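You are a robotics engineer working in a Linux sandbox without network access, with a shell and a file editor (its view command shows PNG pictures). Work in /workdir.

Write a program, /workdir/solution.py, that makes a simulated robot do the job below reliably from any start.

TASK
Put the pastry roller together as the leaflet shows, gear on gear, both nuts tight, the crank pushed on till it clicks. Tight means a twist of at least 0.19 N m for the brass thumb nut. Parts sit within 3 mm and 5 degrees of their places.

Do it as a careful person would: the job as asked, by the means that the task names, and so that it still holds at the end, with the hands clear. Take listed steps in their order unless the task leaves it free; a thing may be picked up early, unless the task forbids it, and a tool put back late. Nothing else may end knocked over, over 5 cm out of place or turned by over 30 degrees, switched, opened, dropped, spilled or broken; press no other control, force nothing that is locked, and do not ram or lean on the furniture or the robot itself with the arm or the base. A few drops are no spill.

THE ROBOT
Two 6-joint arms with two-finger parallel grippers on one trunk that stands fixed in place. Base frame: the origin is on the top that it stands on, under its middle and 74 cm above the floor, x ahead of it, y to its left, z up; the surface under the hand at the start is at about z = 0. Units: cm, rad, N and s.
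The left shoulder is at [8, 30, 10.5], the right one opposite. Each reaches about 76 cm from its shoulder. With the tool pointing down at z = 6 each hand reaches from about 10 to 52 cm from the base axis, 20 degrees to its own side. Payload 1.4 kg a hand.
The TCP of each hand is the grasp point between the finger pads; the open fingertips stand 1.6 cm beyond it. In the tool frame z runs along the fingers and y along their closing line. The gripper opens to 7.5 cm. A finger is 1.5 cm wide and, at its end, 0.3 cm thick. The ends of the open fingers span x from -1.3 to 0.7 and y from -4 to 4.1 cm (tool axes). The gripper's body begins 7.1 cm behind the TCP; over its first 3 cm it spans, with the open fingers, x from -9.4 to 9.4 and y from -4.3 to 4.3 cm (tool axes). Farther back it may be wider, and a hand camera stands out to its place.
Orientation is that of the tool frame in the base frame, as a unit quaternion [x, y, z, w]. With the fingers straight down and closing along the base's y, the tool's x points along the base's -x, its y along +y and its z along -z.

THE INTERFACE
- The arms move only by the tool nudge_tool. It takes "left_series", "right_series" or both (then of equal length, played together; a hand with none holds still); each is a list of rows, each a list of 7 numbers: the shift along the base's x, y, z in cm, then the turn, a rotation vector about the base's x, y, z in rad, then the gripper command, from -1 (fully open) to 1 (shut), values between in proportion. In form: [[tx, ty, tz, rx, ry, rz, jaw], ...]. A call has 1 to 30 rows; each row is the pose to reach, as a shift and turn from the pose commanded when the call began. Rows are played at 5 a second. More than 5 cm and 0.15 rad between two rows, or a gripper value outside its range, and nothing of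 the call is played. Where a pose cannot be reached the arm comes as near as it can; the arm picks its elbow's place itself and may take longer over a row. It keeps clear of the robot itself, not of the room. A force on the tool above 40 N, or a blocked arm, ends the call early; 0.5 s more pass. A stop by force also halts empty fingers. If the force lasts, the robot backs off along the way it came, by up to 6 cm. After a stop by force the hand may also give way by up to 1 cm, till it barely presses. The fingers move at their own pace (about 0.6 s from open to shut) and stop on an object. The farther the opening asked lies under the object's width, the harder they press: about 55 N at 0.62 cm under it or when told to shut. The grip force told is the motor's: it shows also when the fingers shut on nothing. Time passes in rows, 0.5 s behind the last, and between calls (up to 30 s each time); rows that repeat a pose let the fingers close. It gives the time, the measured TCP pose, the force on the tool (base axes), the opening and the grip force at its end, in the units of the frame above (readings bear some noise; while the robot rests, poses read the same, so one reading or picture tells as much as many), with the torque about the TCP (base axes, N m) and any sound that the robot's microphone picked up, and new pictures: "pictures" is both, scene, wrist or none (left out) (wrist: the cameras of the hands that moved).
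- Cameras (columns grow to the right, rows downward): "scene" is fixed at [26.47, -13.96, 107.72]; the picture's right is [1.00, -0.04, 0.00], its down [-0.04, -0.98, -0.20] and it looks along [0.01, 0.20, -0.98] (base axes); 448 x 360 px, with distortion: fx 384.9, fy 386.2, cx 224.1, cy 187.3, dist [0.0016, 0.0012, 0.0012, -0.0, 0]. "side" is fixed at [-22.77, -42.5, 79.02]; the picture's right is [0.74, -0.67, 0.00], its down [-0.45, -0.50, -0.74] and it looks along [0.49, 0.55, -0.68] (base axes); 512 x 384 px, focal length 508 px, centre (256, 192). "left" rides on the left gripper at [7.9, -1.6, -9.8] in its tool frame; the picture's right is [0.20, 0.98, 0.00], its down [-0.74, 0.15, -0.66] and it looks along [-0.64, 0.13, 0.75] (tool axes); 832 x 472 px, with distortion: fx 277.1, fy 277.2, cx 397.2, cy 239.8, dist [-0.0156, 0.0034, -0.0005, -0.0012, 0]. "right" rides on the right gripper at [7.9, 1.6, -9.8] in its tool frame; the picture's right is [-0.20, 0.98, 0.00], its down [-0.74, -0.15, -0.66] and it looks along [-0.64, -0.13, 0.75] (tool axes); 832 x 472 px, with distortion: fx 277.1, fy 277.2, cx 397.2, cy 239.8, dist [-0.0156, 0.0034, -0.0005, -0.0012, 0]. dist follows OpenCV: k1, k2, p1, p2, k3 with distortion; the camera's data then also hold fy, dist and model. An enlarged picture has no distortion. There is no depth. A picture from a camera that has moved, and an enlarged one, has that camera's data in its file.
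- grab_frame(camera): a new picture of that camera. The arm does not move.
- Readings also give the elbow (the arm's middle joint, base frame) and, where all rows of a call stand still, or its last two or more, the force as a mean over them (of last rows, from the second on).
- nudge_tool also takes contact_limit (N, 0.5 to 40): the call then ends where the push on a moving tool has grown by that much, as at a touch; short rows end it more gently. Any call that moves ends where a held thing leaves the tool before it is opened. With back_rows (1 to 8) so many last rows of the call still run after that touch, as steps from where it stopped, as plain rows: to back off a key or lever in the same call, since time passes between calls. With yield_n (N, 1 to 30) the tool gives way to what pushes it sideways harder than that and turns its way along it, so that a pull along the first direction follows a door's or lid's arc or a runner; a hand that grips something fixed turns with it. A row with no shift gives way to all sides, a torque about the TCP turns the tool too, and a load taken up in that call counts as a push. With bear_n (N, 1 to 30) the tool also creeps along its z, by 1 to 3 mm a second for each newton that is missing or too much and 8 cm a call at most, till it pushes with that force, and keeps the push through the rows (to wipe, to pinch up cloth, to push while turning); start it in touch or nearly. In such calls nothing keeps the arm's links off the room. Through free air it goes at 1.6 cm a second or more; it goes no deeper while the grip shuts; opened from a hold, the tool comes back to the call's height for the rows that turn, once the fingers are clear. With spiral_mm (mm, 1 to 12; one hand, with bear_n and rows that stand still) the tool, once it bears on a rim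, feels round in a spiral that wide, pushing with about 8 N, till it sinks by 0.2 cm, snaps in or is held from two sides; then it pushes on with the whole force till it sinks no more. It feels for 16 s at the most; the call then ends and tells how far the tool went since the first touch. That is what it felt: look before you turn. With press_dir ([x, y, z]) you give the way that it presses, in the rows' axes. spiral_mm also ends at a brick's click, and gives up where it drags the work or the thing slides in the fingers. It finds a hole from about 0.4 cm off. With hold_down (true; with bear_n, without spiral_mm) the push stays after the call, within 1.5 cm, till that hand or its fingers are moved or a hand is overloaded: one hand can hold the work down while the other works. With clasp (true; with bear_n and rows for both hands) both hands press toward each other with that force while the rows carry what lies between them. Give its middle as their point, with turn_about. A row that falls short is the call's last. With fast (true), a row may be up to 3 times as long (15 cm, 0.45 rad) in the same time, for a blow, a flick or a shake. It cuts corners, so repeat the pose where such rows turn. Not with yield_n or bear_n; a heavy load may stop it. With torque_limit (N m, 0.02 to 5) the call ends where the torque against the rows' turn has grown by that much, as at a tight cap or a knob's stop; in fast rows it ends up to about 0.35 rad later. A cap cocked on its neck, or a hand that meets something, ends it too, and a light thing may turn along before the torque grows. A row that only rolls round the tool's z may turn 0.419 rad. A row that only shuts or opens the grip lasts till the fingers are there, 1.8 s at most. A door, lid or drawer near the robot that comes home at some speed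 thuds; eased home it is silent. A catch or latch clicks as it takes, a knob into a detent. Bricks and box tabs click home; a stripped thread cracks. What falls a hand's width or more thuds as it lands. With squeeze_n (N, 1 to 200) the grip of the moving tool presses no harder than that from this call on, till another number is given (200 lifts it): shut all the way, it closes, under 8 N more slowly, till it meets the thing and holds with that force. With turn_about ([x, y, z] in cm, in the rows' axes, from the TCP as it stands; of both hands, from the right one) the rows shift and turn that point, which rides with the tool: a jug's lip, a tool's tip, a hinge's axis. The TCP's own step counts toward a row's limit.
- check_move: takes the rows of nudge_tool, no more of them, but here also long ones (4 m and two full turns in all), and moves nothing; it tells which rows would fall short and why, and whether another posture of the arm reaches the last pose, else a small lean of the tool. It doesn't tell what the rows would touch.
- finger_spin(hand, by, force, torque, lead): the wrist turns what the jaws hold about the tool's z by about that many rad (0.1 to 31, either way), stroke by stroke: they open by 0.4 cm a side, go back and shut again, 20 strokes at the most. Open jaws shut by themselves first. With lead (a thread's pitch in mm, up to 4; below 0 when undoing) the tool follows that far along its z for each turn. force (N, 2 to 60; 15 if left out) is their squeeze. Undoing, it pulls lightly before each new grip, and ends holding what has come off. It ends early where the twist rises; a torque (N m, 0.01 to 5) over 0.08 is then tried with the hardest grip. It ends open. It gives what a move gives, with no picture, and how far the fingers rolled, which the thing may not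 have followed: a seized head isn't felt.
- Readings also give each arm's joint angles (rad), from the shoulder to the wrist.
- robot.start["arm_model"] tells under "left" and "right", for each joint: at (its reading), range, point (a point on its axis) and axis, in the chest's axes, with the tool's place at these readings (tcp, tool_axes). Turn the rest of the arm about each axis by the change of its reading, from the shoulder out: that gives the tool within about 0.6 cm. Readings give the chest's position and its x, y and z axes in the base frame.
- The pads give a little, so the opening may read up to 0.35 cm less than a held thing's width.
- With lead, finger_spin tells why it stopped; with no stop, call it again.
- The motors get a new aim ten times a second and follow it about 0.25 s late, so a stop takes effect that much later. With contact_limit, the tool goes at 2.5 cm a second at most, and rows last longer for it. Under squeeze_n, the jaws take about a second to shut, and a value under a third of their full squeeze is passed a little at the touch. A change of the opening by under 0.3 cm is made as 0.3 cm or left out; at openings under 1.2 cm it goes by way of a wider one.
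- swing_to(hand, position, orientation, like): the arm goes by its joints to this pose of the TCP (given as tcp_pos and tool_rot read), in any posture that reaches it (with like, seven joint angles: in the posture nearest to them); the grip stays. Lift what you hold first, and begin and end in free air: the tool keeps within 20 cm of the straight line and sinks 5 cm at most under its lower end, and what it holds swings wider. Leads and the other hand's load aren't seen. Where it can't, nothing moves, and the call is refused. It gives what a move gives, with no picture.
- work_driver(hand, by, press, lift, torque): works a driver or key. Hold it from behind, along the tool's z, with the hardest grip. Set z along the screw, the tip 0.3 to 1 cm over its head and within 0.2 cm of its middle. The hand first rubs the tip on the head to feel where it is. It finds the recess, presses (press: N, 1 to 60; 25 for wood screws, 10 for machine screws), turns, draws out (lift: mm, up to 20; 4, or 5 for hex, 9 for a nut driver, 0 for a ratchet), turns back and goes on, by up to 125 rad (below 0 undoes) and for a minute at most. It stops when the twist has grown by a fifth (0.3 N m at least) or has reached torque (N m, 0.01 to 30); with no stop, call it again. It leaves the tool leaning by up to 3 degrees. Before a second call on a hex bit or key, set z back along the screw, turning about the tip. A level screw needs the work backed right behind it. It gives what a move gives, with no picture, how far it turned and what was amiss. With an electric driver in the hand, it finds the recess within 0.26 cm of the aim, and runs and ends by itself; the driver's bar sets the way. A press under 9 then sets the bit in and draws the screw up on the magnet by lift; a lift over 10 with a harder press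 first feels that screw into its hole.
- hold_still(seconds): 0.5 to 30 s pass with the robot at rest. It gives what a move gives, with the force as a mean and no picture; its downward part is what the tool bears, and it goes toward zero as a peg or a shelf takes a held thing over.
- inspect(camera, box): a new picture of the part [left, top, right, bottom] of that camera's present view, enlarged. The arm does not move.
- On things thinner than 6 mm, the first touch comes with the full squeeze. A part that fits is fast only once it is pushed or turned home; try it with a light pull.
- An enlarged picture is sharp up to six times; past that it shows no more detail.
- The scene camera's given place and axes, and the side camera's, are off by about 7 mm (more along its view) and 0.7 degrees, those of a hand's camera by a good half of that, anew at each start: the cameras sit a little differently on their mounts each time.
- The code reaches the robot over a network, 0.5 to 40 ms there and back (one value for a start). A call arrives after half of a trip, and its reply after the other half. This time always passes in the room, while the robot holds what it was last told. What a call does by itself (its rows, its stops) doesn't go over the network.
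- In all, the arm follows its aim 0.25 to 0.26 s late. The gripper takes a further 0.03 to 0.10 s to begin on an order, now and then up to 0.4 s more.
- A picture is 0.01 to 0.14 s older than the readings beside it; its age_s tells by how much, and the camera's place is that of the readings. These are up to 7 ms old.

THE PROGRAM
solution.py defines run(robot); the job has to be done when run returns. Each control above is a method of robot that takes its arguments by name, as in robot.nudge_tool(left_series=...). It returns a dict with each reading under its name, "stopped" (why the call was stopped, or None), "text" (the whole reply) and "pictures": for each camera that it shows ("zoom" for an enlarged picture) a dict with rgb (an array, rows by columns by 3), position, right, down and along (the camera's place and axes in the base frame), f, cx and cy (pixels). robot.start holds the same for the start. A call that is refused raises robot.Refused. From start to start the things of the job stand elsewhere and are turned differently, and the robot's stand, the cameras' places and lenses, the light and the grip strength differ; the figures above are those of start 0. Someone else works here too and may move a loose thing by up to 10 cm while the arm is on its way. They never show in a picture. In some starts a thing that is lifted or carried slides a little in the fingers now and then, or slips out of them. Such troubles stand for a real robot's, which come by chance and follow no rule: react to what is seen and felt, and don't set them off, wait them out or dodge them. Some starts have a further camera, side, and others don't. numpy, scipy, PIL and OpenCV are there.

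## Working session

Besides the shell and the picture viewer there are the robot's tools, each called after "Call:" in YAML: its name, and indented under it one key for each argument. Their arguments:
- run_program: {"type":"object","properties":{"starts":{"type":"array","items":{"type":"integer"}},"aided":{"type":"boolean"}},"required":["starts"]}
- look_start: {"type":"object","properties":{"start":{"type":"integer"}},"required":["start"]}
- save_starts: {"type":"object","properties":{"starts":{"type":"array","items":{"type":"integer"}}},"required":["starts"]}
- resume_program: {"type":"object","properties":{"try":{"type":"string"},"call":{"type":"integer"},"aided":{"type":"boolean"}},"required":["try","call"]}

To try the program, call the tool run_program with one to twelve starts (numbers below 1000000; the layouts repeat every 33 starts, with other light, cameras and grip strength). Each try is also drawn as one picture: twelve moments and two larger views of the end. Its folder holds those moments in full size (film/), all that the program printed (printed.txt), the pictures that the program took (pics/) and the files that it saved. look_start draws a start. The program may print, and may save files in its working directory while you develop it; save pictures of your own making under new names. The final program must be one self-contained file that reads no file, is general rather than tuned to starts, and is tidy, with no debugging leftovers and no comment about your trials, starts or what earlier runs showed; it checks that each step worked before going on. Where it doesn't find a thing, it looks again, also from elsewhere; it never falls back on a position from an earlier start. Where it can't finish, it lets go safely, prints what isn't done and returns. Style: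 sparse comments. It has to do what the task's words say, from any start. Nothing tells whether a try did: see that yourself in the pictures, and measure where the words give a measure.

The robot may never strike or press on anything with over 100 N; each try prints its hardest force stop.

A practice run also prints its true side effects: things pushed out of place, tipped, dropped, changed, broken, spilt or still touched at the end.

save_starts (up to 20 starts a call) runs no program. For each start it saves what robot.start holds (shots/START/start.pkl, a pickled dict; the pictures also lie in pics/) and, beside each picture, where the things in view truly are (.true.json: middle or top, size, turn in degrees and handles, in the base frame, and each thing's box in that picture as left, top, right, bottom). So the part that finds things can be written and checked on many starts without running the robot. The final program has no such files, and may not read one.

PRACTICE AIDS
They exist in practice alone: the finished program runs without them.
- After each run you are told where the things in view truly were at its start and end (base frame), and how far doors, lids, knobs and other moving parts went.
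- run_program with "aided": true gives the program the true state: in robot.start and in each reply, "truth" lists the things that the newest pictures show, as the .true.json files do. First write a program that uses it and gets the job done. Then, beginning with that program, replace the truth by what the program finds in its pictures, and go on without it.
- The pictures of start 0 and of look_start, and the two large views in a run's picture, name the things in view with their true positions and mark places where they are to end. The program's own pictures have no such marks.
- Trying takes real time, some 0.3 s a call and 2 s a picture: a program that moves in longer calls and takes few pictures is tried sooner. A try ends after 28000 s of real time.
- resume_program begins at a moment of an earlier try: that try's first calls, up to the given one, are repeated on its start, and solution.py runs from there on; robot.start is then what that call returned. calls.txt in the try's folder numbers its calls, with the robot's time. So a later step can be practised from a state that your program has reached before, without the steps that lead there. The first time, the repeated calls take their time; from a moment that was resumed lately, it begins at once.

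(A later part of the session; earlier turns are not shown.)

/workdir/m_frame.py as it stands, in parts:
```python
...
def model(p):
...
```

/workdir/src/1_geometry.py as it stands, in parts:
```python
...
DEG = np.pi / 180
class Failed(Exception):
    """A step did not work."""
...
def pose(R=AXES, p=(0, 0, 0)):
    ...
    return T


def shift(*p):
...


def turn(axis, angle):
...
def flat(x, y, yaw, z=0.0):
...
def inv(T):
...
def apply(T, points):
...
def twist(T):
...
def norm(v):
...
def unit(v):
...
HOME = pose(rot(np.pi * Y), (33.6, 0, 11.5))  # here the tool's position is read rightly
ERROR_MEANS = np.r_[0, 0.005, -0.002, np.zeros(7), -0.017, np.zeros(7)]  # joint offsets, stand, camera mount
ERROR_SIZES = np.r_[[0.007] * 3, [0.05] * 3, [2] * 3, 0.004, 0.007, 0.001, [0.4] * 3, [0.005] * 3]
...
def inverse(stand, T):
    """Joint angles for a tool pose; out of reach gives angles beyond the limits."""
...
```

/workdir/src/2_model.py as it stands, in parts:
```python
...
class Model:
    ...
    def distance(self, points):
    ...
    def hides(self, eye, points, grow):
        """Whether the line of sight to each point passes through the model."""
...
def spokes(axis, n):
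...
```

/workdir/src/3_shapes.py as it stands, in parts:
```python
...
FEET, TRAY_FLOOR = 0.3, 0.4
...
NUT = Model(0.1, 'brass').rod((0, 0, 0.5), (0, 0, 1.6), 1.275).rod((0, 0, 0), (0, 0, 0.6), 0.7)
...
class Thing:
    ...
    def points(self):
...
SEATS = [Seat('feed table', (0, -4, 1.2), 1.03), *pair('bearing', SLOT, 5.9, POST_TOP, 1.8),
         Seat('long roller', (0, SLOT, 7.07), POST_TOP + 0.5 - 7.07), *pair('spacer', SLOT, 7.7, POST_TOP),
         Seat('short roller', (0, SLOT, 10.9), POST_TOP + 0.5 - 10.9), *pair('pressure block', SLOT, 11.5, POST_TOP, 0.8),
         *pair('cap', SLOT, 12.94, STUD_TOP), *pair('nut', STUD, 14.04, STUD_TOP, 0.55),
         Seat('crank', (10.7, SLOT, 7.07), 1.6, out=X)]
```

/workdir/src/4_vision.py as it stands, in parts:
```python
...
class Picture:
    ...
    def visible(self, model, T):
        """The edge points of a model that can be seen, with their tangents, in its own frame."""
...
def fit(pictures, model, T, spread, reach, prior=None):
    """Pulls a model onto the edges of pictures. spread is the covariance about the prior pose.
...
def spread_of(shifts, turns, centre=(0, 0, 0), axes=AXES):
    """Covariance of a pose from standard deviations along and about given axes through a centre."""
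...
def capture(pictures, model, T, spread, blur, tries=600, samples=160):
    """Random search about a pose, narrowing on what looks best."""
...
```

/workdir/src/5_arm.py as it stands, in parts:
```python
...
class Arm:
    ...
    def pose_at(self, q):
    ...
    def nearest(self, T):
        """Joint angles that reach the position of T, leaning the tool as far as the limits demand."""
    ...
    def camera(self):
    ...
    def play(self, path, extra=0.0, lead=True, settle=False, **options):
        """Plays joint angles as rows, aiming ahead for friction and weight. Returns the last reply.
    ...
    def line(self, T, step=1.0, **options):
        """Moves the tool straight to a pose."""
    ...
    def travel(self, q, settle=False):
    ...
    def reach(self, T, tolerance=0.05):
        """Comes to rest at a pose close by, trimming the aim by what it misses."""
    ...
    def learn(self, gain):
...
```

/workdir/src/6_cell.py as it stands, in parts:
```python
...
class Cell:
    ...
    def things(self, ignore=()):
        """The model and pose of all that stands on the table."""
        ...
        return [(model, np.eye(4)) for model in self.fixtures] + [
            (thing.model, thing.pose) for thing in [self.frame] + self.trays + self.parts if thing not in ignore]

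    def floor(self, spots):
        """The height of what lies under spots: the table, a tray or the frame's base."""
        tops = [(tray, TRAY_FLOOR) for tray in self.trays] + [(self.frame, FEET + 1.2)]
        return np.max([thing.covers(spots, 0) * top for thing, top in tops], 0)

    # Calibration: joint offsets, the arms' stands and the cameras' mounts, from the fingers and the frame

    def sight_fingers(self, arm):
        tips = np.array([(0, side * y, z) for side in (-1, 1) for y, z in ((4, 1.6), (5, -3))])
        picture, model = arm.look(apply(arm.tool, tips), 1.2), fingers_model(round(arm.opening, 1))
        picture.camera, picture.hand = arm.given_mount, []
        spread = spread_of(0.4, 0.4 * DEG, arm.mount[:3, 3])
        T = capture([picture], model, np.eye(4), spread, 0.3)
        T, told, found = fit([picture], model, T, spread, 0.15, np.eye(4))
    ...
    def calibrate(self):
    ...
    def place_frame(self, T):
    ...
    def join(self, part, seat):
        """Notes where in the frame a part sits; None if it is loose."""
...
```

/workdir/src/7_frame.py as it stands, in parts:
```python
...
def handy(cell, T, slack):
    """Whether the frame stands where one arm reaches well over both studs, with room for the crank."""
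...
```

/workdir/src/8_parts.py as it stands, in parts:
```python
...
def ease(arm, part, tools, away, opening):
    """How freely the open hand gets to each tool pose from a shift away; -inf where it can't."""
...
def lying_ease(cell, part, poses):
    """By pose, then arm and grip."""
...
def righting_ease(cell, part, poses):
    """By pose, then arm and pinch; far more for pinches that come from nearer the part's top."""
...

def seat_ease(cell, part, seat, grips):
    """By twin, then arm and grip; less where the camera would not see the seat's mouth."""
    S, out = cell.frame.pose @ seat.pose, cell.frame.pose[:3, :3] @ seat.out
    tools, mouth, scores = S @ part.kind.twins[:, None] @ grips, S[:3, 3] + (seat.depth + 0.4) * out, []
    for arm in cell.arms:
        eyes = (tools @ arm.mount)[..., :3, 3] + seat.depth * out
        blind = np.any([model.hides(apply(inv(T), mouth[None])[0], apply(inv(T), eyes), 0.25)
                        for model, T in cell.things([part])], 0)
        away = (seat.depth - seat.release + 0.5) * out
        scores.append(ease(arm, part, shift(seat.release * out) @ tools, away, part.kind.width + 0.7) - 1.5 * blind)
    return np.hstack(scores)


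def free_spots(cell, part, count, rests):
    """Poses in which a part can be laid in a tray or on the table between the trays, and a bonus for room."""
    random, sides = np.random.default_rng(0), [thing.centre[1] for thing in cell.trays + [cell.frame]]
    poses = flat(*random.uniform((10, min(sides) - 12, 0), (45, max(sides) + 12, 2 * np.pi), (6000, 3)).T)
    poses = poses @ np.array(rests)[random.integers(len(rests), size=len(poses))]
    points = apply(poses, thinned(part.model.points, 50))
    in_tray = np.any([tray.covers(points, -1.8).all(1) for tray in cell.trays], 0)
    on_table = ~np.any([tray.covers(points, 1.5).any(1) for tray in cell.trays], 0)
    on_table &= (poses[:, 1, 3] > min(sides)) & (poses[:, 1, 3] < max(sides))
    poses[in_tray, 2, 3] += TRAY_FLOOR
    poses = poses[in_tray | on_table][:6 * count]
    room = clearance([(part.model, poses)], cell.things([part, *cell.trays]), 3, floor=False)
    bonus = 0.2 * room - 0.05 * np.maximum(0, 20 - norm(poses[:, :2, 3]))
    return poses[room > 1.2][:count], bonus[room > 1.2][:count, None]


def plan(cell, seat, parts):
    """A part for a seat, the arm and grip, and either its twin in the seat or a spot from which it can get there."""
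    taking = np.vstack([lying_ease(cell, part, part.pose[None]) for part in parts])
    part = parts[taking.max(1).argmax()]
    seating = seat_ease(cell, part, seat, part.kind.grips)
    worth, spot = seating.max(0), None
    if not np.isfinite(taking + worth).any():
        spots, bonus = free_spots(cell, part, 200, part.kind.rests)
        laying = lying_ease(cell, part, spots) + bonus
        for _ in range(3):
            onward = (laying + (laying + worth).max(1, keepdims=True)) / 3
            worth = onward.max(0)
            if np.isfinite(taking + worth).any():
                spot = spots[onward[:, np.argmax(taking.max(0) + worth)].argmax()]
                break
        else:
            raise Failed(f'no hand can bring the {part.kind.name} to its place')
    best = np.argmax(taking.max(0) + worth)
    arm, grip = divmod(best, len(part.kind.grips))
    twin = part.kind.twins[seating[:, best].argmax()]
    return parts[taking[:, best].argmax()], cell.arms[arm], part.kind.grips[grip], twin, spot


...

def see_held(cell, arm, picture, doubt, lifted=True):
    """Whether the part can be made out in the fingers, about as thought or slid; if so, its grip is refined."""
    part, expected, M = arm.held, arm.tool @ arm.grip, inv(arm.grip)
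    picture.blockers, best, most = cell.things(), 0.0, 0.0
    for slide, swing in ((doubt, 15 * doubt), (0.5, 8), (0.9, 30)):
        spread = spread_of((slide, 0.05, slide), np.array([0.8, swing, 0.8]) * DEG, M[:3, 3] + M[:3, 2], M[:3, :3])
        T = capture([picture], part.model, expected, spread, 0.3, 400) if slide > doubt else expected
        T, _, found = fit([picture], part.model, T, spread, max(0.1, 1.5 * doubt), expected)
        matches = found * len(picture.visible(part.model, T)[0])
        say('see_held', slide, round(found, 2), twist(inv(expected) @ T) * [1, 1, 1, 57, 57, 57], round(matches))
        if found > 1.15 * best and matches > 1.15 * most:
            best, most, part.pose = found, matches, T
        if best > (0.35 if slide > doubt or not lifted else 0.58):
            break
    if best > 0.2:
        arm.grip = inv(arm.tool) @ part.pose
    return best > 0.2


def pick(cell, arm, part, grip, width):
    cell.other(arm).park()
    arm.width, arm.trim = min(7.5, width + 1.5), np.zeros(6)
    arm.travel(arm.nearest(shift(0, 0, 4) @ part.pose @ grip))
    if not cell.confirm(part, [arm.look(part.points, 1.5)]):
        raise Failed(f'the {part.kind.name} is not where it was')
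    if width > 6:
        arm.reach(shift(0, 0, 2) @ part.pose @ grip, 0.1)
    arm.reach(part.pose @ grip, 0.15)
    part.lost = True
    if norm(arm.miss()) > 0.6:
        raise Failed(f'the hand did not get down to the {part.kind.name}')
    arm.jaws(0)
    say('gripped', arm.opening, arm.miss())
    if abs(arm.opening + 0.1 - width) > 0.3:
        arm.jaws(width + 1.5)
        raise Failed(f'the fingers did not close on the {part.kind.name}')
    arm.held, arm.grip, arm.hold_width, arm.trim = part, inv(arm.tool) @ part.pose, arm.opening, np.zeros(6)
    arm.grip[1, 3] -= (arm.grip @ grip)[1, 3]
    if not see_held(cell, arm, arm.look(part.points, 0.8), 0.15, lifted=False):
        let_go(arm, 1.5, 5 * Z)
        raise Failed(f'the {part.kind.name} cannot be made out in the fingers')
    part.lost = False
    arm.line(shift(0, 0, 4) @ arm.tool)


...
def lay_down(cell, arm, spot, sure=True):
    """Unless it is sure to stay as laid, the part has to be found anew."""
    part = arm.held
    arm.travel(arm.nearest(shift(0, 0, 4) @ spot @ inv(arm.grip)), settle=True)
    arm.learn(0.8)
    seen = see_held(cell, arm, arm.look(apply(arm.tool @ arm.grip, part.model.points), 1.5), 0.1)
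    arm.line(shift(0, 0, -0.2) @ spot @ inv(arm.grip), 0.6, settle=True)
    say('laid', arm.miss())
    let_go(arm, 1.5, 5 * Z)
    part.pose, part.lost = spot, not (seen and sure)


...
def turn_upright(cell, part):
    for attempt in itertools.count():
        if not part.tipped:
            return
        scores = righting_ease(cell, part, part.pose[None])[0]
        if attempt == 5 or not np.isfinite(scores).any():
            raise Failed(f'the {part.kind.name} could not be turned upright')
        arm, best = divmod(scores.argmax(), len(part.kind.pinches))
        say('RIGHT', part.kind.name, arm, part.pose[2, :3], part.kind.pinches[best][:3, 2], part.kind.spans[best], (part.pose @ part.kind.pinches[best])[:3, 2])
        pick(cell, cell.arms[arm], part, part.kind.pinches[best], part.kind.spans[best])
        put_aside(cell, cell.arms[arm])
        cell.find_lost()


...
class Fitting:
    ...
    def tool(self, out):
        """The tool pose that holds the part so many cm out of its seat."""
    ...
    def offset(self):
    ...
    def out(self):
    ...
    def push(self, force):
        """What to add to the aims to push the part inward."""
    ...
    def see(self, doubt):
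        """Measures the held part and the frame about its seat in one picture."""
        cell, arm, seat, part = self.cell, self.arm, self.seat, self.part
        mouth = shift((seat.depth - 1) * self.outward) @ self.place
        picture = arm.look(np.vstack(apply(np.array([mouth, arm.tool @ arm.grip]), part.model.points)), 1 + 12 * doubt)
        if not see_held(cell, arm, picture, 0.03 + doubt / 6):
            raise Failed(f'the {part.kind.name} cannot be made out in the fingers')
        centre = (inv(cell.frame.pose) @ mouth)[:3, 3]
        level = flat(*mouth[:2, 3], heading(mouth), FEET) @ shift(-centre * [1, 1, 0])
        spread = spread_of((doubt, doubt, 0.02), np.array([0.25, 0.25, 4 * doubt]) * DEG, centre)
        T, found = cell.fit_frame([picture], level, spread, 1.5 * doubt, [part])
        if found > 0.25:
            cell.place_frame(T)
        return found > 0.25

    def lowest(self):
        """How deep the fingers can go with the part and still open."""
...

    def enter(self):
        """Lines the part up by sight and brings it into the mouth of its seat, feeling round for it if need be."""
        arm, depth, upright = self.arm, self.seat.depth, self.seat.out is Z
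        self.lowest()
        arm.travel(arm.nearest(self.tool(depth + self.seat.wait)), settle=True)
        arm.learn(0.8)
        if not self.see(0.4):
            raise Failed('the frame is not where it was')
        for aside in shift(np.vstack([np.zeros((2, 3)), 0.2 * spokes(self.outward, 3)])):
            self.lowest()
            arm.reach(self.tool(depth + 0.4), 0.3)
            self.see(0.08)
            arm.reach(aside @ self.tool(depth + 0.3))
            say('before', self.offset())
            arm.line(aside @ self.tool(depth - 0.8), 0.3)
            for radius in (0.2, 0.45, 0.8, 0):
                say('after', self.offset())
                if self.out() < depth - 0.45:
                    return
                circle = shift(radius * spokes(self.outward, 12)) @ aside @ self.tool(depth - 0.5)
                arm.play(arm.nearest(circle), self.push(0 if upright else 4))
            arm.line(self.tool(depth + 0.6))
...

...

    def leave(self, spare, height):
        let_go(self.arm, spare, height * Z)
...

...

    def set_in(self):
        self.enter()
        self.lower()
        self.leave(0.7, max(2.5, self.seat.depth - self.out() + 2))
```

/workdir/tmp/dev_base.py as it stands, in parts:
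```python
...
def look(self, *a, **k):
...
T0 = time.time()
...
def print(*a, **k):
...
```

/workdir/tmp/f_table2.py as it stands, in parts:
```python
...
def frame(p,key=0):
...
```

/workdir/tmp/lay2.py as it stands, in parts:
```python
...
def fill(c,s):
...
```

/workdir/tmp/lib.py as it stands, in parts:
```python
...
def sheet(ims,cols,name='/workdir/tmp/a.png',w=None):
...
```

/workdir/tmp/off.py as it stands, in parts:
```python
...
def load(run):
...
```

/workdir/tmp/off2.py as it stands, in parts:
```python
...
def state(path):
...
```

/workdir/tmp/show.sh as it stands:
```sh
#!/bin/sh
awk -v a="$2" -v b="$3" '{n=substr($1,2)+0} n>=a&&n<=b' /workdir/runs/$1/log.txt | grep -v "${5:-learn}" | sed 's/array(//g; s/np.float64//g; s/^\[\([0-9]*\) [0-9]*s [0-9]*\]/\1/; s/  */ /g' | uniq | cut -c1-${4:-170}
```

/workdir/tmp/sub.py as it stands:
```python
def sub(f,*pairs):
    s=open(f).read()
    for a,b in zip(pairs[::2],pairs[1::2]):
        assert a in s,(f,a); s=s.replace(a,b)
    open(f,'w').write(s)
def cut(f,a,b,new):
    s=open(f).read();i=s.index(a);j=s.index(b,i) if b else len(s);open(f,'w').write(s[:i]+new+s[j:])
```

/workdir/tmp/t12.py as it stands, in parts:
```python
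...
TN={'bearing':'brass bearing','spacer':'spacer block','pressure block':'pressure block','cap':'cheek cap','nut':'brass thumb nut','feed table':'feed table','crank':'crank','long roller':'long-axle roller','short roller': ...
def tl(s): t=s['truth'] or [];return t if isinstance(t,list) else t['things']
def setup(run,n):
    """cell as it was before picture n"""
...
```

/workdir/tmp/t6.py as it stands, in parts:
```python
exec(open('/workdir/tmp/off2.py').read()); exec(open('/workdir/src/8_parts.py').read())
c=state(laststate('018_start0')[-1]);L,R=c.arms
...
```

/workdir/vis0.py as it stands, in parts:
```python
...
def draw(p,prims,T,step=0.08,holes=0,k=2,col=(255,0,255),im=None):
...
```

```bash
cd /workdir && export OMP_NUM_THREADS=1; tmp/show.sh 030_start57 284 296 150; cat > tmp/c7.py <<'EOF'
exec(open('/workdir/tmp/t12.py').read().split("if __name__")[0])
cases=[]
for f in sorted(glob.glob('runs/029_*/log.txt')+glob.glob('runs/030_*/log.txt')):
    L=open(f).read()
    for n in sorted({int(x) for x in re.findall(r'\[(\d+) \S+ \S+\] see_held 0.5 ',L)}):
        v=re.findall(r'\[%d \S+ \S+\] see_held (\S+) (\S+) '%n,L)
        if v[0][0][:4] in('0.09','0.1','0.15'): cases.append((f.split('/')[1],n,float(v[0][0]),[x[1] for x in v]))
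print(len(cases));pickle.dump(cases,open('tmp/heldcases.pkl','wb'))
for c in cases: print(c[0],c[1],pickle.load(open('runs/%s/shots/%04d.pkl'%c[:2],'rb'))['held'][0],round(c[2],2),*c[3],end='; ')
EOF
python tmp/c7.py
```

```text
286 confirm spacer 0.71 0.93 [-0.04 0.07 0.14 0. 0. 0.02]
288 gripped 2.62 [-0.02 -0.09 0.01]
289 see_held 0.15 0.67 [ 0.03 -0.09 -0.02 -0.79 -0.21 -0.27] 200
290 lowest [0.55 0.55 0.55 0.55 0.55 0.55 0.55 0.55 0.55 0.55] 0.3803773696943691
293 see_held 0.09666666666666666 0.32 [-0.02 -0.13 0.09 -1.68 0.15 0.37] 96
293 see_held 0.5 0.63 [ -0. -1.21 0.16 -36.18 0.17 1.17] 179
293 see_frame 0.46 [-0.04 0.01 0.04 -0.04 -0.04 -0.03] 0.33570591879717876
293 lowest [0.39 0.39 0.39 0.39 0.39 0.39 0.39 0.39 0.39 0.39] 0.5743728534125855
296 see_held 0.043333333333333335 0.49 [-0.01 -0.03 0.01 -0.05 0.03 -0.76] 107
296 see_held 0.5 0.49 [-0.01 -0.05 0.01 -0.04 -0.03 -0.68] 107
296 see_frame 0.45 [ 0.01 0.07 0. 0.19 -0.28 0.2 ] 0.2889212681585939
132
029_start1 136 feed table 0.1 0.53 0.52; 029_start1 156 bearing 0.1 0.64 0.63; 029_start1 176 bearing 0.1 0.67 0.68; 029_start1 192 long roller 0.15 0.29 0.43; 029_start1 196 long roller 0.1 0.73 0.73; 029_start1 216 spacer 0.1 0.59 0.59; 029_start1 235 spacer 0.1 0.67 0.67; 029_start1 249 spacer 0.1 0.62 0.62; 029_start1 269 short roller 0.1 0.7 0.45; 029_start1 289 pressure block 0.1 0.62 0.62; 029_start1 308 pressure block 0.1 0.71 0.41; 029_start1 321 pressure block 0.1 0.68 0.69; 029_start1 337 cap 0.1 0.73 0.73; 029_start1 356 cap 0.1 0.7 0.69; 029_start1 373 nut 0.1 0.74 0.74; 029_start1 451 nut 0.1 0.73 0.73; 029_start1 498 nut 0.1 0.74 0.74; 029_start1 510 nut 0.1 0.76 0.75; 029_start1 551 nut 0.1 0.78 0.78; 029_start1 562 nut 0.1 0.77 0.76; 029_start1 614 nut 0.1 0.79 0.79; 029_start1 626 nut 0.1 0.75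 0.75; 029_start1 669 nut 0.1 0.8 0.8; 029_start1 680 nut 0.1 0.74 0.74; 029_start1 726 nut 0.1 0.76 0.76; 029_start1 739 nut 0.1 0.76 0.74; 029_start1 778 nut 0.1 0.74 0.72; 029_start22 111 feed table 0.1 0.57 0.47; 029_start22 131 bearing 0.1 0.77 0.76; 029_start22 150 bearing 0.1 0.63 0.25; 029_start22 171 long roller 0.1 0.57 0.56; 029_start22 187 spacer 0.1 0.61 0.61; 029_start22 202 spacer 0.1 0.58 0.58; 029_start22 215 spacer 0.1 0.65 0.65; 029_start22 235 short roller 0.1 0.68 0.69; 029_start22 251 pressure block 0.1 0.75 0.75; 029_start22 270 pressure block 0.1 0.69 0.42; 029_start22 283 pressure block 0.1 0.77 0.77; 029_start22 301 cap 0.1 0.69 0.7; 029_start22 320 cap 0.1 0.68 0.68; 029_start22 339 nut 0.1 0.65 0.65; 029_start22 400 nut 0.1 0.76 0.76; 029_start22 501 crank 0.1 0.59 0.59; 029_start22 530 crank 0.1 0.55 0.55; 029_start22 554 crank 0.1 0.61 0.61; 029_start22 569 crank 0.1 0.55 0.55; 029_start3 138 feed table 0.1 0.46 0.46; 029_start3 160 bearing 0.1 0.7 0.33; 029_start3 178 bearing 0.1 0.67 0.41; 029_start3 199 long roller 0.1 0.45 0.7; 029_start3 218 spacer 0.1 0.69 0.69; 029_start3 237 spacer 0.1 0.65 0.65; 029_start3 250 spacer 0.1 0.66 0.66; 029_start3 267 short roller 0.1 0.54 0.54; 029_start3 287 pressure block 0.1 0.73 0.73; 029_start3 306 pressure block 0.1 0.68 0.68; 029_start3 333 pressure block 0.1 0.74 0.74; 029_start3 346 pressure block 0.1 0.68 0.38; 029_start3 360 pressure block 0.1 0.76 0.76; 029_start3 379 cap 0.1 0.79 0.79; 029_start3 398 cap 0.1 0.72 0.73; 029_start3 419 nut 0.1 0.81 0.81; 029_start3 508 nut 0.1 0.81 0.81; 029_start3 552 nut 0.1 0.8 0.8; 029_start3 564 nut 0.1 0.82 0.82; 029_start3 652 crank 0.1 0.55 0.55; 029_start3 680 crank 0.1 0.56 0.56; 029_start3 699 crank 0.1 0.65 0.65; 029_start3 710 crank 0.1 0.58 0.58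; 029_start5 99 feed table 0.1 0.44 0.32; 029_start5 117 bearing 0.1 0.6 0.6; 029_start5 133 bearing 0.1 0.7 0.63; 029_start5 146 bearing 0.1 0.6 0.69; 029_start5 166 bearing 0.1 0.63 0.64; 029_start5 180 bearing 0.1 0.62 0.69; 029_start5 200 bearing 0.1 0.6 0.63; 029_start5 217 long roller 0.1 0.56 0.51; 029_start5 235 spacer 0.1 0.66 0.66; 029_start5 254 spacer 0.1 0.4 0.66; 029_start5 274 short roller 0.1 0.64 0.64; 029_start5 295 pressure block 0.1 0.7 0.7; 029_start5 315 pressure block 0.1 0.68 0.68; 029_start5 334 cap 0.1 0.64 0.4; 029_start5 353 cap 0.1 0.68 0.68; 029_start5 368 cap 0.1 0.54 0.42; 029_start5 388 nut 0.1 0.74 0.75; 029_start5 451 nut 0.1 0.73 0.73; 029_start5 498 nut 0.1 0.73 0.76; 029_start5 511 nut 0.1 0.7 0.7; 029_start5 571 crank 0.1 0.62 0.61; 029_start6 118 feed table 0.1 0.4 0.56; 029_start6 152 bearing 0.1 0.77 0.74; 029_start6 167 bearing 0.1 0.77 0.67; 029_start6 184 long roller 0.1 0.54 0.54; 029_start6 202 spacer 0.1 0.4 0.65; 029_start6 220 spacer 0.1 0.65 0.65; 029_start6 236 short roller 0.1 0.56 0.57; 029_start6 252 pressure block 0.1 0.72 0.73; 029_start6 270 pressure block 0.1 0.7 0.71; 029_start6 289 cap 0.1 0.76 0.76; 029_start6 307 cap 0.1 0.7 0.69; 029_start6 341 nut 0.1 0.73 0.73; 029_start6 409 nut 0.1 0.49 0.29; 030_start1 158 feed table 0.1 0.51 0.51; 030_start12 135 feed table 0.1 0.53 0.31; 030_start12 171 bearing 0.1 0.57 0.68; 030_start33 238 feed table 0.1 0.5 0.5; 030_start33 338 long roller 0.1 0.28 0.68; 030_start33 364 long roller 0.1 0.28 0.63; 030_start37 243 long roller 0.1 0.54 0.54; 030_start37 312 short roller 0.1 0.56 0.57; 030_start37 561 crank 0.1 0.0 0.54; 030_start42 148 feed table 0.1 0.53 0.57; 030_start42 215 long roller 0.15 0.27 0.12 0.35; 030_start42 219 long roller 0.1 0.32 0.62; 030_start42 293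 short roller 0.1 0.55 0.31; 030_start47 248 long roller 0.15 0.34 0.17 0.0; 030_start47 252 long roller 0.1 0.44 0.69; 030_start47 650 crank 0.15 0.24 0.57; 030_start47 654 crank 0.1 0.0 0.0 0.0; 030_start54 234 feed table 0.1 0.46 0.46; 030_start54 372 short roller 0.1 0.5 0.5; 030_start57 187 feed table 0.1 0.47 0.59; 030_start57 280 spacer 0.1 0.58 0.58; 030_start57 293 spacer 0.1 0.32 0.63; 030_start57 312 spacer 0.1 0.48 0.5; 030_start58 161 feed table 0.1 0.43 0.48; 030_start6 202 long roller 0.1 0.54 0.54; 030_start6 491 crank 0.1 0.54 0.54; 030_start63 108 feed table 0.1 0.43 0.47; 030_start63 168 long roller 0.1 0.58 0.32; 030_start63 182 long roller 0.1 0.55 0.55; 
```

```bash
cd /workdir && export OMP_NUM_THREADS=1; cat > tmp/c8.py <<'EOF'
exec(open('/workdir/tmp/t12.py').read().split("if __name__")[0])
say=print;ims=[]
for a in sys.argv[1:]:
    r,s,n,d=a.split(':');run=f'0{r}_start{s}';n=int(n)
    c,arm,p=setup(run,n);part=arm.held;T0=part.pose
    print(a,part.kind.name,see_held(c,arm,p,float(d)))
    x=min([x for x in tl(p.s) if x['name']==TN[part.kind.name] or 'roller' in x['name'] and 'roller' in part.kind.name] or [dict(centre=[0,0,0])],key=lambda x:norm(np.array(x['centre'])-part.centre))
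    print('  err',part.centre-x['centre'],'true tilt',x.get('tilt'),'tilt',np.arccos(part.pose[2,2])/DEG)
    k=500/p.size[0];ims.append(draw(p,[(part.model,part.pose),(part.model,T0)],k))
sheet(ims,3)
EOF
python tmp/c8.py 30:57:289:.15 30:57:293:.1 30:42:215:.15 30:47:248:.15 30:47:654:.1 30:37:561:.1
```

```text
see_held 0.15 0.67 [ 0.026 -0.085 -0.017 -0.793 -0.211 -0.244] 196
30:57:289:.15 spacer True
  err [ 1.461 -0.502  0.124] true tilt 0 tilt 0.5471661991060314
see_held 0.1 0.32 [-0.015 -0.137  0.097 -1.711  0.234  0.364] 94
see_held 0.5 0.63 [ -0.004  -1.203   0.155 -36.178   0.138   1.144] 178
30:57:293:.1 spacer True
  err [ 1.17  -0.452  0.106] true tilt 2 tilt 36.01186373013105
see_held 0.15 0.26 [ 0.166  0.028 -0.019 -0.05  -1.629  0.618] 56
see_held 0.5 0.11 [-0.494  0.02  -0.019 -0.067  9.132  1.157] 25
see_held 0.9 0.34 [ 0.212  0.024  0.231 -0.105 32.812 -0.723] 43
30:42:215:.15 long roller True
  err [-0.067  1.249  0.166] true tilt 90 tilt 2.039401743955779
see_held 0.15 0.35 [ 0.014  0.015 -0.048 -0.022 -1.33  -0.092] 73
see_held 0.5 0.14 [ 0.158 -0.02   0.528 -0.008 15.745 -0.228] 30
see_held 0.9 0.0 [-0.229 -0.061  1.223  0.037 38.519 -0.091] 0
30:47:248:.15 long roller True
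  err [-1.107 -0.31   0.005] true tilt 90 tilt 1.213230820144917
see_held 0.1 0.0 [0. 0. 0. 0. 0. 0.] 0
see_held 0.5 0.0 [-0.22   0.056 -0.358  0.113  2.072 -0.004] 0
see_held 0.9 0.0 [  3.363   0.539  -4.203  -0.57  -54.978  -6.147] 0
30:47:654:.1 crank False
  err [-0.278 -0.355 -0.207] true tilt 90 tilt 14.995223269043919
see_held 0.1 0.0 [-0.  0.  0.  0. -0. -0.] 0
see_held 0.5 0.0 [ 0.102  0.113  2.602  0.641 33.051 -1.062] 0
see_held 0.9 0.0 [ 0.346  0.05   2.527 -1.    33.558 -0.869] 0
30:37:561:.1 crank False
  err [ 0.517 -0.099 -0.021] true tilt 90 tilt 44.43353887385341
```

View /workdir/tmp/a.png

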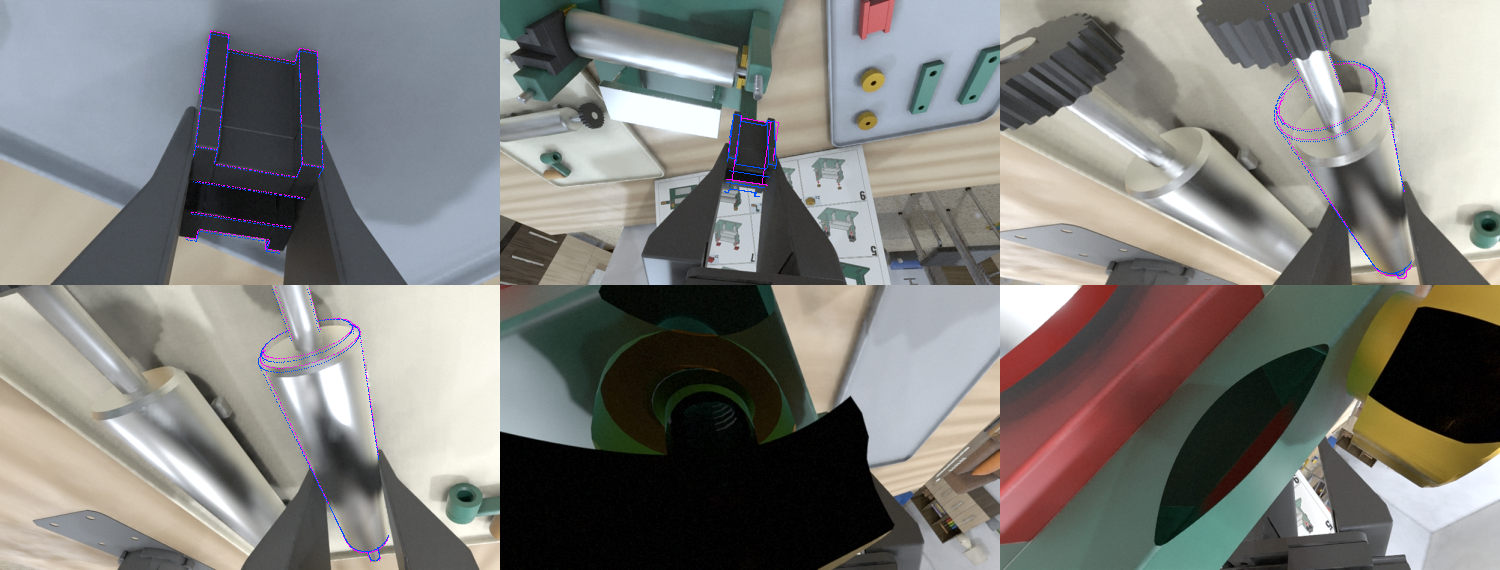

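```bash
cd /workdir && export OMP_NUM_THREADS=1; cat > tmp/ed.py <<'EOF'
exec(open('/workdir/tmp/sub.py').read())
cut('src/8_parts.py',"def see_held(","def pick(",'''def see_held(cell, arm, doubt, picture=None):
    """Whether the part can be made out in the fingers, about as thought or slid; if so, its grip is refined."""
    part, expected, M = arm.held, arm.tool @ arm.grip, inv(arm.grip)
    picture = picture or arm.look(apply(expected, part.model.points), 1.5)
    picture.blockers, best, most = cell.things(), 0.0, 0.0
    for sunk, slide, swing, enough in ((0, doubt, 15 * doubt, 0.58), (0.7, 0.3, 4, 0.55), (0, 0.6, 8, 0.33), (0, 0.9, 30, 0)):
        prior = shift(0, 0, -sunk) @ expected
        spread = spread_of((slide, 0.05, slide), np.array([0.8, swing, 0.8]) * DEG, M[:3, 3] + M[:3, 2], M[:3, :3])
        T = capture([picture], part.model, prior, spread, 0.3, 400) if slide > doubt else prior
        T, _, found = fit([picture], part.model, T, spread, max(0.1, 1.5 * doubt), prior)
        matches = found * len(picture.visible(part.model, T)[0])
        say('see_held', slide, round(found, 2), twist(inv(expected) @ T) * [1, 1, 1, 57, 57, 57], round(matches))
        if found > 1.15 * best and matches > 1.15 * most:
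            best, most, part.pose = found, matches, T
        if best > enough:
            break
    if best > 0.2:
        arm.grip = inv(arm.tool) @ part.pose
    return best > 0.2


''')
sub('src/8_parts.py',"see_held(cell, arm, arm.look(part.points, 0.8), 0.15, lifted=False)","see_held(cell, arm, 0.15)",
"see_held(cell, arm, arm.look(apply(arm.tool @ arm.grip, part.model.points), 1.5), 0.1)","see_held(cell, arm, 0.1)",
"see_held(cell, arm, picture, 0.03 + doubt / 6)","see_held(cell, arm, 0.03 + doubt / 6, picture if doubt < 0.1 else None)")
cut('src/8_parts.py',"    def enter(self):","    def leave(self",'''    def sink(self, out, enough, step, aside=np.eye(4)):
        """Aims the part at so many cm out and tells whether it got in far enough; if need be, it feels round."""
        arm = self.arm
        arm.line(aside @ self.tool(out), step)
        for radius in (0.25, 0.5, 0.8):
            say('after', self.offset(), arm.reading['force'])
            if self.out() < enough:
                break
            waggle = self.place @ turn(self.seat.out, 0.1 * radius * np.sin(np.arange(13) * np.pi / 3)) @ inv(self.place)
            circle = shift(radius * np.vstack([spokes(self.outward, 12), 0 * Z])) @ waggle @ aside @ self.tool(out)
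            arm.play(arm.nearest(circle), self.push(1 if self.seat.out is Z else 4))
        return self.out() < enough

    def caught(self):
        """Whether the seat holds the part from all sides."""
        places, T = [], self.arm.pose_at(self.arm.goal)
        for aside in 0.9 * spokes(self.outward, 3):
            self.arm.line(shift(aside) @ T)
            places.append(self.offset())
        self.arm.line(T, settle=True)
        say('caught', norm(places - np.mean(places, 0)).mean(), np.array(places).ravel())
        return norm(places - np.mean(places, 0)).mean() < 0.55

    def enter(self):
        """Lines the part up by sight and brings it into the mouth of its seat."""
        arm, depth = self.arm, self.seat.depth
        self.lowest()
        arm.travel(arm.nearest(self.tool(depth + self.seat.wait)), settle=True)
        arm.learn(0.8)
        if not (self.see(0.4) or self.see(0.9)):
            raise Failed('the frame is not where it was')
        across = unit(np.cross(self.outward, self.part.centre - arm.camera[:3, 3]))
        along = np.cross(self.outward, across)
        for aside in shift(0.25 * np.array([0 * Z, 0 * Z, along, -along, across, -across])):
            self.lowest()
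            arm.reach(self.tool(depth + 0.4), 0.3)
            self.see(0.08)
            arm.reach(aside @ self.tool(depth + 0.3))
            say('before', self.offset())
            if self.sink(depth - 0.8, depth - 0.45, 0.3, aside) and (self.part.model is not NUT or self.caught()):
                return
            arm.line(self.tool(depth + 0.8))
            self.see(0.25)
        raise Failed(f'the {self.part.kind.name} did not go in')

    def lower(self):
        """Whether the part slides down its seat as far as the fingers can follow."""
        seat = self.seat
        *stages, last = np.linspace(seat.depth - 0.8, self.lowest(), int((seat.depth - seat.release) / 2.7) + 2)[1:]
        say('seated', last)
        return (all(self.sink(out, out + 0.7, 0.7) for out in stages)
                and self.sink(last - 0.2, last + 0.25 + 0.5 * seat.release, 0.7))

''')
cut('src/8_parts.py',"    def set_in(self):",None,'''    def set_in(self):
        for _ in range(3):
            self.enter()
            if self.lower():
                return self.leave(0.7, max(2.5, self.seat.depth - self.out() + 2))
            self.arm.line(self.tool(self.seat.depth + 1), 0.7)
        raise Failed(f'the {self.part.kind.name} stuck on its way in')
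''')
sub('tmp/c8.py',"see_held(c,arm,p,float(d))","see_held(c,arm,float(d),p)")
EOF
python tmp/ed.py; python tmp/c8.py 30:57:293:.1 30:42:215:.15 30:47:248:.15 29:5:254:.1 29:6:202:.1 29:6:118:.1 29:1:192:.15 30:33:338:.1 29:5:146:.1 | grep -v err | cut -c1-90
```

```text
see_held 0.1 0.32 [-0.015 -0.137  0.097 -1.711  0.234  0.364] 94
see_held 0.3 0.61 [-0.019 -0.127 -0.241 -2.611 -0.024  0.023] 183
30:57:293:.1 spacer True
see_held 0.15 0.26 [ 0.166  0.028 -0.019 -0.05  -1.629  0.618] 56
see_held 0.3 0.3 [ 1.135 -0.045 -0.342  0.095  2.214 -0.331] 78
see_held 0.6 0.1 [-0.194 -0.013  0.164  0.029  1.882  2.821] 22
see_held 0.9 0.34 [ 0.212  0.024  0.231 -0.105 32.812 -0.723] 43
30:42:215:.15 long roller True
see_held 0.15 0.35 [ 0.014  0.015 -0.048 -0.022 -1.33  -0.092] 73
see_held 0.3 0.55 [ 0.193  0.001  0.009 -0.007 -0.225 -0.247] 116
30:47:248:.15 long roller True
see_held 0.1 0.39 [ 0.002  0.093 -0.02   3.1   -0.156 -0.139] 113
see_held 0.3 0.66 [-0.029  0.04  -0.583  3.099  0.046 -0.116] 198
29:5:254:.1 spacer True
see_held 0.1 0.39 [-0.043  0.261  0.016  2.804  0.563 -0.669] 116
see_held 0.3 0.65 [-0.012  0.309 -0.872  4.321  0.39  -0.244] 198
29:6:202:.1 spacer True
see_held 0.1 0.4 [ 0.175 -0.062 -0.057  0.008 -0.196 -0.505] 97
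see_held 0.3 0.43 [ 0.22  -0.029 -0.269  0.388 -2.941 -0.193] 106
see_held 0.6 0.59 [ 0.386 -0.154 -0.032 -0.751  0.775 -0.573] 142
29:6:118:.1 feed table True
see_held 0.15 0.29 [-0.073 -0.01   0.493  0.012  0.255  0.15 ] 52
see_held 0.3 0.32 [ 1.175  0.011  0.167 -0.025  4.403  0.22 ] 70
see_held 0.6 0.09 [-1.719 -0.083 -0.987  0.154  0.862  0.666] 15
see_held 0.9 0.26 [ 0.122  0.029  0.339 -0.001 47.704  0.052] 31
29:1:192:.15 long roller True
see_held 0.1 0.28 [-0.006 -0.002  0.001  0.004 -1.156 -0.365] 58
see_held 0.3 0.68 [-0.003  0.001 -0.023  0.058 -4.112 -0.175] 144
30:33:338:.1 long roller True
see_held 0.1 0.6 [-0.027 -0.184 -0.1   -1.729  0.304 -0.037] 123
29:5:146:.1 bearing True
```

```bash
cd /workdir && cat tmp/t9.py tmp/lay2.py; for s in 1 6 37 47 12; do echo; grep -A60 "SEAT 13" runs/030_start$s/log.txt | grep -v "learn\|lowest\|ALL\|see_held\|confirm\|gripped" | sed 's/array(//g; s/np.float64//g; s/^\[\([0-9]*\) [0-9]*s [0-9]*\]/\1/; s/  */ /g' | cut -c1-150 | head -12; done
```

```text
exec(open('/workdir/tmp/off2.py').read()); exec(open('/workdir/tmp/lay2.py').read())
say=lambda *a:0
c=state(laststate('026_start0')[0])
for a in c.arms: a.held=None;a.calibrate(np.zeros(18));a.q=a.goal=a.parked.copy()
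for s in range(int(sys.argv[1]),33,2):
    t0=time.time();miss=fill(c,s)
    r=[] if handy(c,c.frame.pose,5) else frame_route(c)
    G=min([clearance([(FRAME,T[None])],c.things([c.frame]),3,False)[0] for _,T in r]+[3])
    if r: c.frame.pose=r[-1][1]
    for _ in range(50):
        e=np.random.normal(size=3)*[1,1,5*DEG]*float(sys.argv[2]);T=flat(*(c.frame.pose[:2,3]+e[:2]),heading(c.frame.pose)+e[2],FEET)
        if handy(c,T,5) and clearance([(FRAME,T[None])],c.things([c.frame]),2,False)[0]>.3: break
    c.frame.pose=T
    out=''
    for seat in SEATS:
        try:
            for n in range(5):
                part,arm,grip,twin,spot=plan(c,seat,[p for p in c.parts if p.kind is seat.kind and p.seat is None])
                out+=arm.side[0]
                if spot is None: break
                part.pose=spot
            if seat.kind.name=='nut': y=swing(arm,c.frame.pose@seat.pose);out+='%d'%((y[0]-y[-1])/DEG)
        except Failed as e:
            out+='FAIL';part=[p for p in c.parts if p.kind is seat.kind and p.seat is None][0];twin=np.eye(4)
        part.seat=seat.pose@twin;c.place_frame(c.frame.pose);out+=' '
    print(s,c.frame.pose[:2,3].round(),round(heading(c.frame.pose)/DEG),len(r),'gap %.1f'%G,out,len(miss),round(time.time()-t0),flush=True)
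exec(open('/workdir/tmp/lay.py').read())
def things(s):
    t=sum([json.load(open(f))['things'] for f in glob.glob(f'/workdir/shots/{s}/pics/*.true.json')],[]);o=[]
    for x in t:
        if not any(y['name']==x['name'] and y['centre']==x['centre'] for y in o): o.append(x)
    return o
NM={'brass bearing':('bearing',0),'spacer block':('spacer',0),'pressure block':('pressure block',0),'long-axle roller':('long roller',90),'short-axle roller':('short roller',90),'feed table':('feed table',0),'cheek cap':('cap',0),'crank':('crank',-90),'brass thumb nut':('nut',0)}
def mk(x):
    n,o=NM[x['name']];k=KINDS[n];T=flat(0,0,(x['yaw']+o)*DEG,.4)@k.rests[0]
    T[:2,3]=np.array(x['centre'][:2])-T[:2,:3]@k.model.centre;return Thing(k,T)
def fill(c,s):
    d,dy=layout(c,s);c.parts=[mk(x) for x in things(s) if x['name'] in NM];miss=[]
    for x in things(0):
        if x['name'] in NM:
            p=mk(x);two=p.kind.name in TRAYS['narrow tray']
            if two: p.pose=c.trays[1].pose@inv(flat(34.5,37,0))@p.pose if abs(wrap(heading(c.trays[1].pose)))<1 else c.trays[1].pose@inv(flat(34.5,37,np.pi))@p.pose
            else: p.pose=shift(0,dy,0)@p.pose
            same=[q for q in c.parts if q.kind is p.kind]
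            if len(same)<1+two and not any(norm(q.centre-p.centre)<2.5 for q in same): c.parts.append(p);miss.append(p.kind.name[:4])
    return miss

565 saved SEAT 13
565 FETCH crank right [4.53 4.4 0.98] [ 0.17 0. -0.98] [30. 0. 0.] False
575 see_frame 0.0 [-0. 0. 0. -0. -0. -0.] 0.3101356202038039
575 PRINT Mishap: the frame is not where it was.
576 saved mishap
584 see_frame [(0.53), (0.53)] [-0.08 -0.02 -0.16 0. 0. 0.01]
588 laid [0.01 0.03 0.49]
597 found crank [([ 27.56, -15.29, 1.2 ]), [ 0., -0., 1.]), 1.05)]
602 found crank [([ 27.99, -15.92, 1.5 ]), [ 0. , -0.1, 1. ]), 1.14)]
602 FETCH crank right [4.53 4.4 0.98] [ 0.17 0. -0.98] [30. 0. 0.] False
612 see_frame 0.0 [-0. 0. 0. 0. 0. 0.] 0.3
612 PRINT Mishap: the frame is not where it was.

466 saved SEAT 13
466 FETCH crank right [4.7 4.4 1. ] [ 0. 0. -1.] [0. 0. 0.] ([ 29.83, -15.04]), (50.97684161632446))
478 laid [-0.12 -0.07 0.29]
480 FETCH crank left [5.04 4.4 0.94] [-0.34 0. -0.94] [-15. 0. 0.] False
491 see_frame 0.4 [ 0.04 0.05 0.01 -0.1 0.11 -0.41] 0.32303430996141036
493 see_frame 0.35 [-0.01 0.02 0.01 -0.22 -0.04 0.12] 0.3291331689613145
494 before [ 1.87 -0.01 -0.03]
495 after [ 1.04 -0.04 0.04]
497 push 4 [-0.26 0.04 0.17] [4.4, 4.2, 0.2] 2.11
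498 push 8 [-0.35 0.03 0.21] [5.0, 6.6, -1.9] 2.11
499 push 12 [-0.47 0.04 0.26] [7.1, 10.3, -1.3] 2.11
500 note 2 1.0 ['heard: snap'] {'heard': 'snap'}

551 saved SEAT 13
551 FETCH crank right [4.2 4.4 0.87] [ 0.5 0. -0.87] [45. 0. 0.] False
561 see_frame 0.0 [-0. 0. -0. 0. -0. -0.] 0.3569093506871138
561 PRINT Mishap: the frame is not where it was.
562 saved mishap
569 see_frame [(0.44), (0.47)] [-0.45 0.5 0.02 0. 0.01 -0.02]
569 PRINT Mishap: there is no place to lay the crank.
570 saved mishap
574 see_frame [(0.27), (0.58)] [ 0.45 -0.45 -0.19 -0. 0. 0.02]
574 PRINT Mishap: there is no place to lay the crank.
575 saved mishap
579 see_frame [(0.52), (0.63)] [0.11 0.08 0.1 0. 0. 0.01]

612 saved SEAT 13
612 FETCH crank right [4.36 4.4 0.94] [ 0.34 0. -0.94] [30. 0. 0.] False
623 see_frame 0.0 [ 0. -0. 0. 0. 0. 0.] 0.28565991597520113
623 PRINT Mishap: the frame is not where it was.
624 saved mishap
631 see_frame [(0.3), (0.57)] [ 0.12 -0.15 0.01 0.01 0. 0.05]
634 laid [-0.05 0.07 0.31]
641 found crank [([ 34.52, -29.73, 1.96]), [0., 0., 1.]), 1.34)]
645 found crank [([ 34.51, -29.51, 1.68]), [0. , 0.1, 1. ]), 1.04)]
645 FETCH crank right [4.36 4.4 0.94] [ 0.34 0. -0.94] [30. 0. 0.] False
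654 PRINT Mishap: the crank cannot be made out in the fingers.
655 saved mishap

571 saved SEAT 13
571 PRINT Mishap: no hand can bring the crank to its place.
572 saved mishap
576 see_frame [(0.53), (0.34)] [ 0.28 -0.02 0.02 0. -0.01 0. ]
576 PRINT Mishap: no hand can bring the crank to its place.
577 saved mishap
581 see_frame [(0.47), (0.47)] [-0.19 -0.02 -0.05 -0.01 -0.01 -0. ]
581 PRINT Mishap: no hand can bring the crank to its place.
582 saved mishap
587 see_frame [(0.6), (0.6)] [-0.13 0. 0.16 -0.01 0. 0. ]
587 PRINT Mishap: no hand can bring the crank to its place.
588 saved mishap
```

```bash
cd /workdir && export OMP_NUM_THREADS=1; cat > tmp/ed.py <<'EOF'
exec(open('/workdir/tmp/sub.py').read())
cut('src/8_parts.py',"def seat_ease(","def free_spots(",'''def seat_ease(cell, part, seat, grips):
    """By twin, then arm and grip; less where the camera would have a poor view of the seat's mouth."""
    tools, out = seat.pose @ part.kind.twins[:, None] @ grips, cell.frame.pose[:3, :3] @ seat.out
    mouth, away, scores = seat.pose[:3, 3] + (seat.depth + 0.4) * seat.out, (seat.depth - seat.release + 0.5) * out, []
    for arm in cell.arms:
        eyes = (tools @ arm.mount)[..., :3, 3] + seat.depth * seat.out
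        poor = 1.5 * cell.assembly.hides(mouth, eyes, 0.25) + 0.7 * np.maximum(0, 4 - cell.assembly.distance(eyes))
        released = shift(seat.release * out) @ cell.frame.pose @ tools
        scores.append(ease(arm, part, released, away, part.kind.width + 0.7) - poor)
    return np.hstack(scores)


''')
sub('src/8_parts.py',"""    taking = np.vstack([lying_ease(cell, part, part.pose[None]) for part in parts])
""","""    taking = np.vstack([lying_ease(cell, part, cell.grounded(part)[None]) for part in parts])
""","""    worth, spot = seating.max(0), None
""","""    worth, spot = np.where(seating > seating.max() - 1.2, seating, -np.inf).max(0), None
""","righting_ease(cell, part, part.pose[None])[0]","righting_ease(cell, part, cell.grounded(part)[None])[0]")
sub('src/6_cell.py',"""    # Calibration: joint""",'''    def grounded(self, part):
        """A loose part's pose, raised where it seems to reach into what it lies on."""
        return shift(0, 0, np.clip(self.floor(part.centre) - part.points[:, 2].min(), 0, 0.6)) @ part.pose

    # Calibration: joint''')
sub('tmp/t9.py',"part.seat=seat.pose@twin;c.place_frame(c.frame.pose)","c.join(part,seat.pose@twin)","a.calibrate(np.zeros(18))","a.calibrate(randerr(a))","miss=fill(c,s)","miss=fill(c,s);c.join(c.parts[0],None)\n    for a in c.arms: a.calibrate(randerr(a))")
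open('tmp/lay2.py','a').write('''
def randerr(a):
    e=ERROR_MEANS+ERROR_SIZES*np.random.normal(size=18)*.8;a.calibrate(e)
    e[6:9]-=(a.pose_at(inverse(np.eye(4),HOME))-a.base@HOME)[:3,3];return e
''')
EOF
python tmp/ed.py; cat > tmp/c9.py <<'EOF'
exec(open('/workdir/tmp/off2.py').read())
say=lambda *a:0
c=state('runs/030_start1/state_565.pkl');c.trays=[]
for a in c.arms: a.held=None;a.calibrate(ERROR_MEANS);a.q=a.goal=a.parked.copy()
part=[p for p in c.parts if p.seat is None][0];part.lost=True
for x in (26,29,32,35)[int(sys.argv[1])::2]:
  for y in (6,12,18,24,32):
    o=''
    for yaw in range(-180,180,15):
        c.place_frame(flat(x,y,yaw*DEG,FEET))
        if not handy(c,c.frame.pose,5): o+='.  ';continue
        s=seat_ease(c,part,SEATS[13],part.kind.grips).reshape(24,2,-1).max((0,2))
        o+=''.join('X' if not np.isfinite(v) else '-' if v<0 else str(int(v*5)) for v in s)+' '
    print(x,'%2d'%y,o,flush=True)
EOF
python tmp/c9.py 0 > tmp/o0 & python tmp/c9.py 1 > tmp/o1; wait; echo "      -180              -90               0                 90"; sort tmp/o0 tmp/o1
```

```text
      -180              -90               0                 90
26  6 .  .  .  .  .  .  .  .  .  .  .  .  .  .  8- 8- 8- .  .  .  .  .  .  .  
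26 12 .  .  .  .  .  .  .  .  .  .  .  .  .  .  .  8- 8X .  .  .  .  .  .  .  
26 18 .  .  .  88 88 88 .  .  .  .  .  .  .  .  .  .  .  .  .  .  .  .  .  .  
26 24 .  .  .  88 88 88 88 78 .  .  .  .  .  .  .  .  .  .  .  .  .  .  .  .  
26 32 .  .  .  .  .  88 88 88 88 .  .  .  .  .  .  .  .  .  .  .  .  .  .  .  
29  6 .  .  .  .  .  .  .  .  .  .  .  .  .  .  .  8- .  .  .  .  .  .  .  .  
29 12 .  .  .  .  .  .  .  .  .  .  .  .  .  .  8- 8- 8X 8X .  .  .  .  .  .  
29 18 .  .  .  .  .  .  .  .  .  .  .  .  .  .  .  .  8X .  .  .  .  .  .  .  
29 24 .  .  .  .  88 88 88 .  .  .  .  .  .  .  .  .  .  .  .  .  .  .  .  .  
29 32 .  .  .  .  .  88 88 88 88 .  .  .  .  .  .  .  .  .  .  .  .  .  .  .  
32  6 .  .  .  .  .  .  .  .  .  .  .  .  .  .  .  .  .  .  .  .  .  .  .  .  
32 12 .  .  .  .  .  .  .  .  .  .  .  .  .  .  .  8X 8X .  .  .  .  .  .  .  
32 18 .  .  .  .  .  .  .  .  .  .  .  .  .  .  .  8X 8X 8X 8X .  .  .  .  .  
32 24 .  .  .  .  .  .  .  .  .  .  .  .  .  .  .  .  .  8X 8X .  .  .  .  .  
32 32 .  .  .  .  .  .  .  .  .  .  .  .  .  .  .  .  .  .  8X .  .  .  .  .  
35  6 .  .  .  .  .  .  .  .  .  .  .  .  .  .  .  .  .  .  .  .  .  .  .  .  
35 12 .  .  .  .  .  .  .  .  .  .  .  .  .  .  .  .  8X .  .  .  .  .  .  .  
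35 18 .  .  .  .  .  .  .  .  .  .  .  .  .  .  .  .  8X 8X .  .  .  .  .  .  
35 24 .  .  .  .  .  .  .  .  .  .  .  .  .  .  .  .  8X 8X 8X 8X .  .  .  .  
35 32 .  .  .  .  .  .  .  .  .  .  .  .  .  .  .  .  .  8X 8X 8X 8X .  .  .  
```

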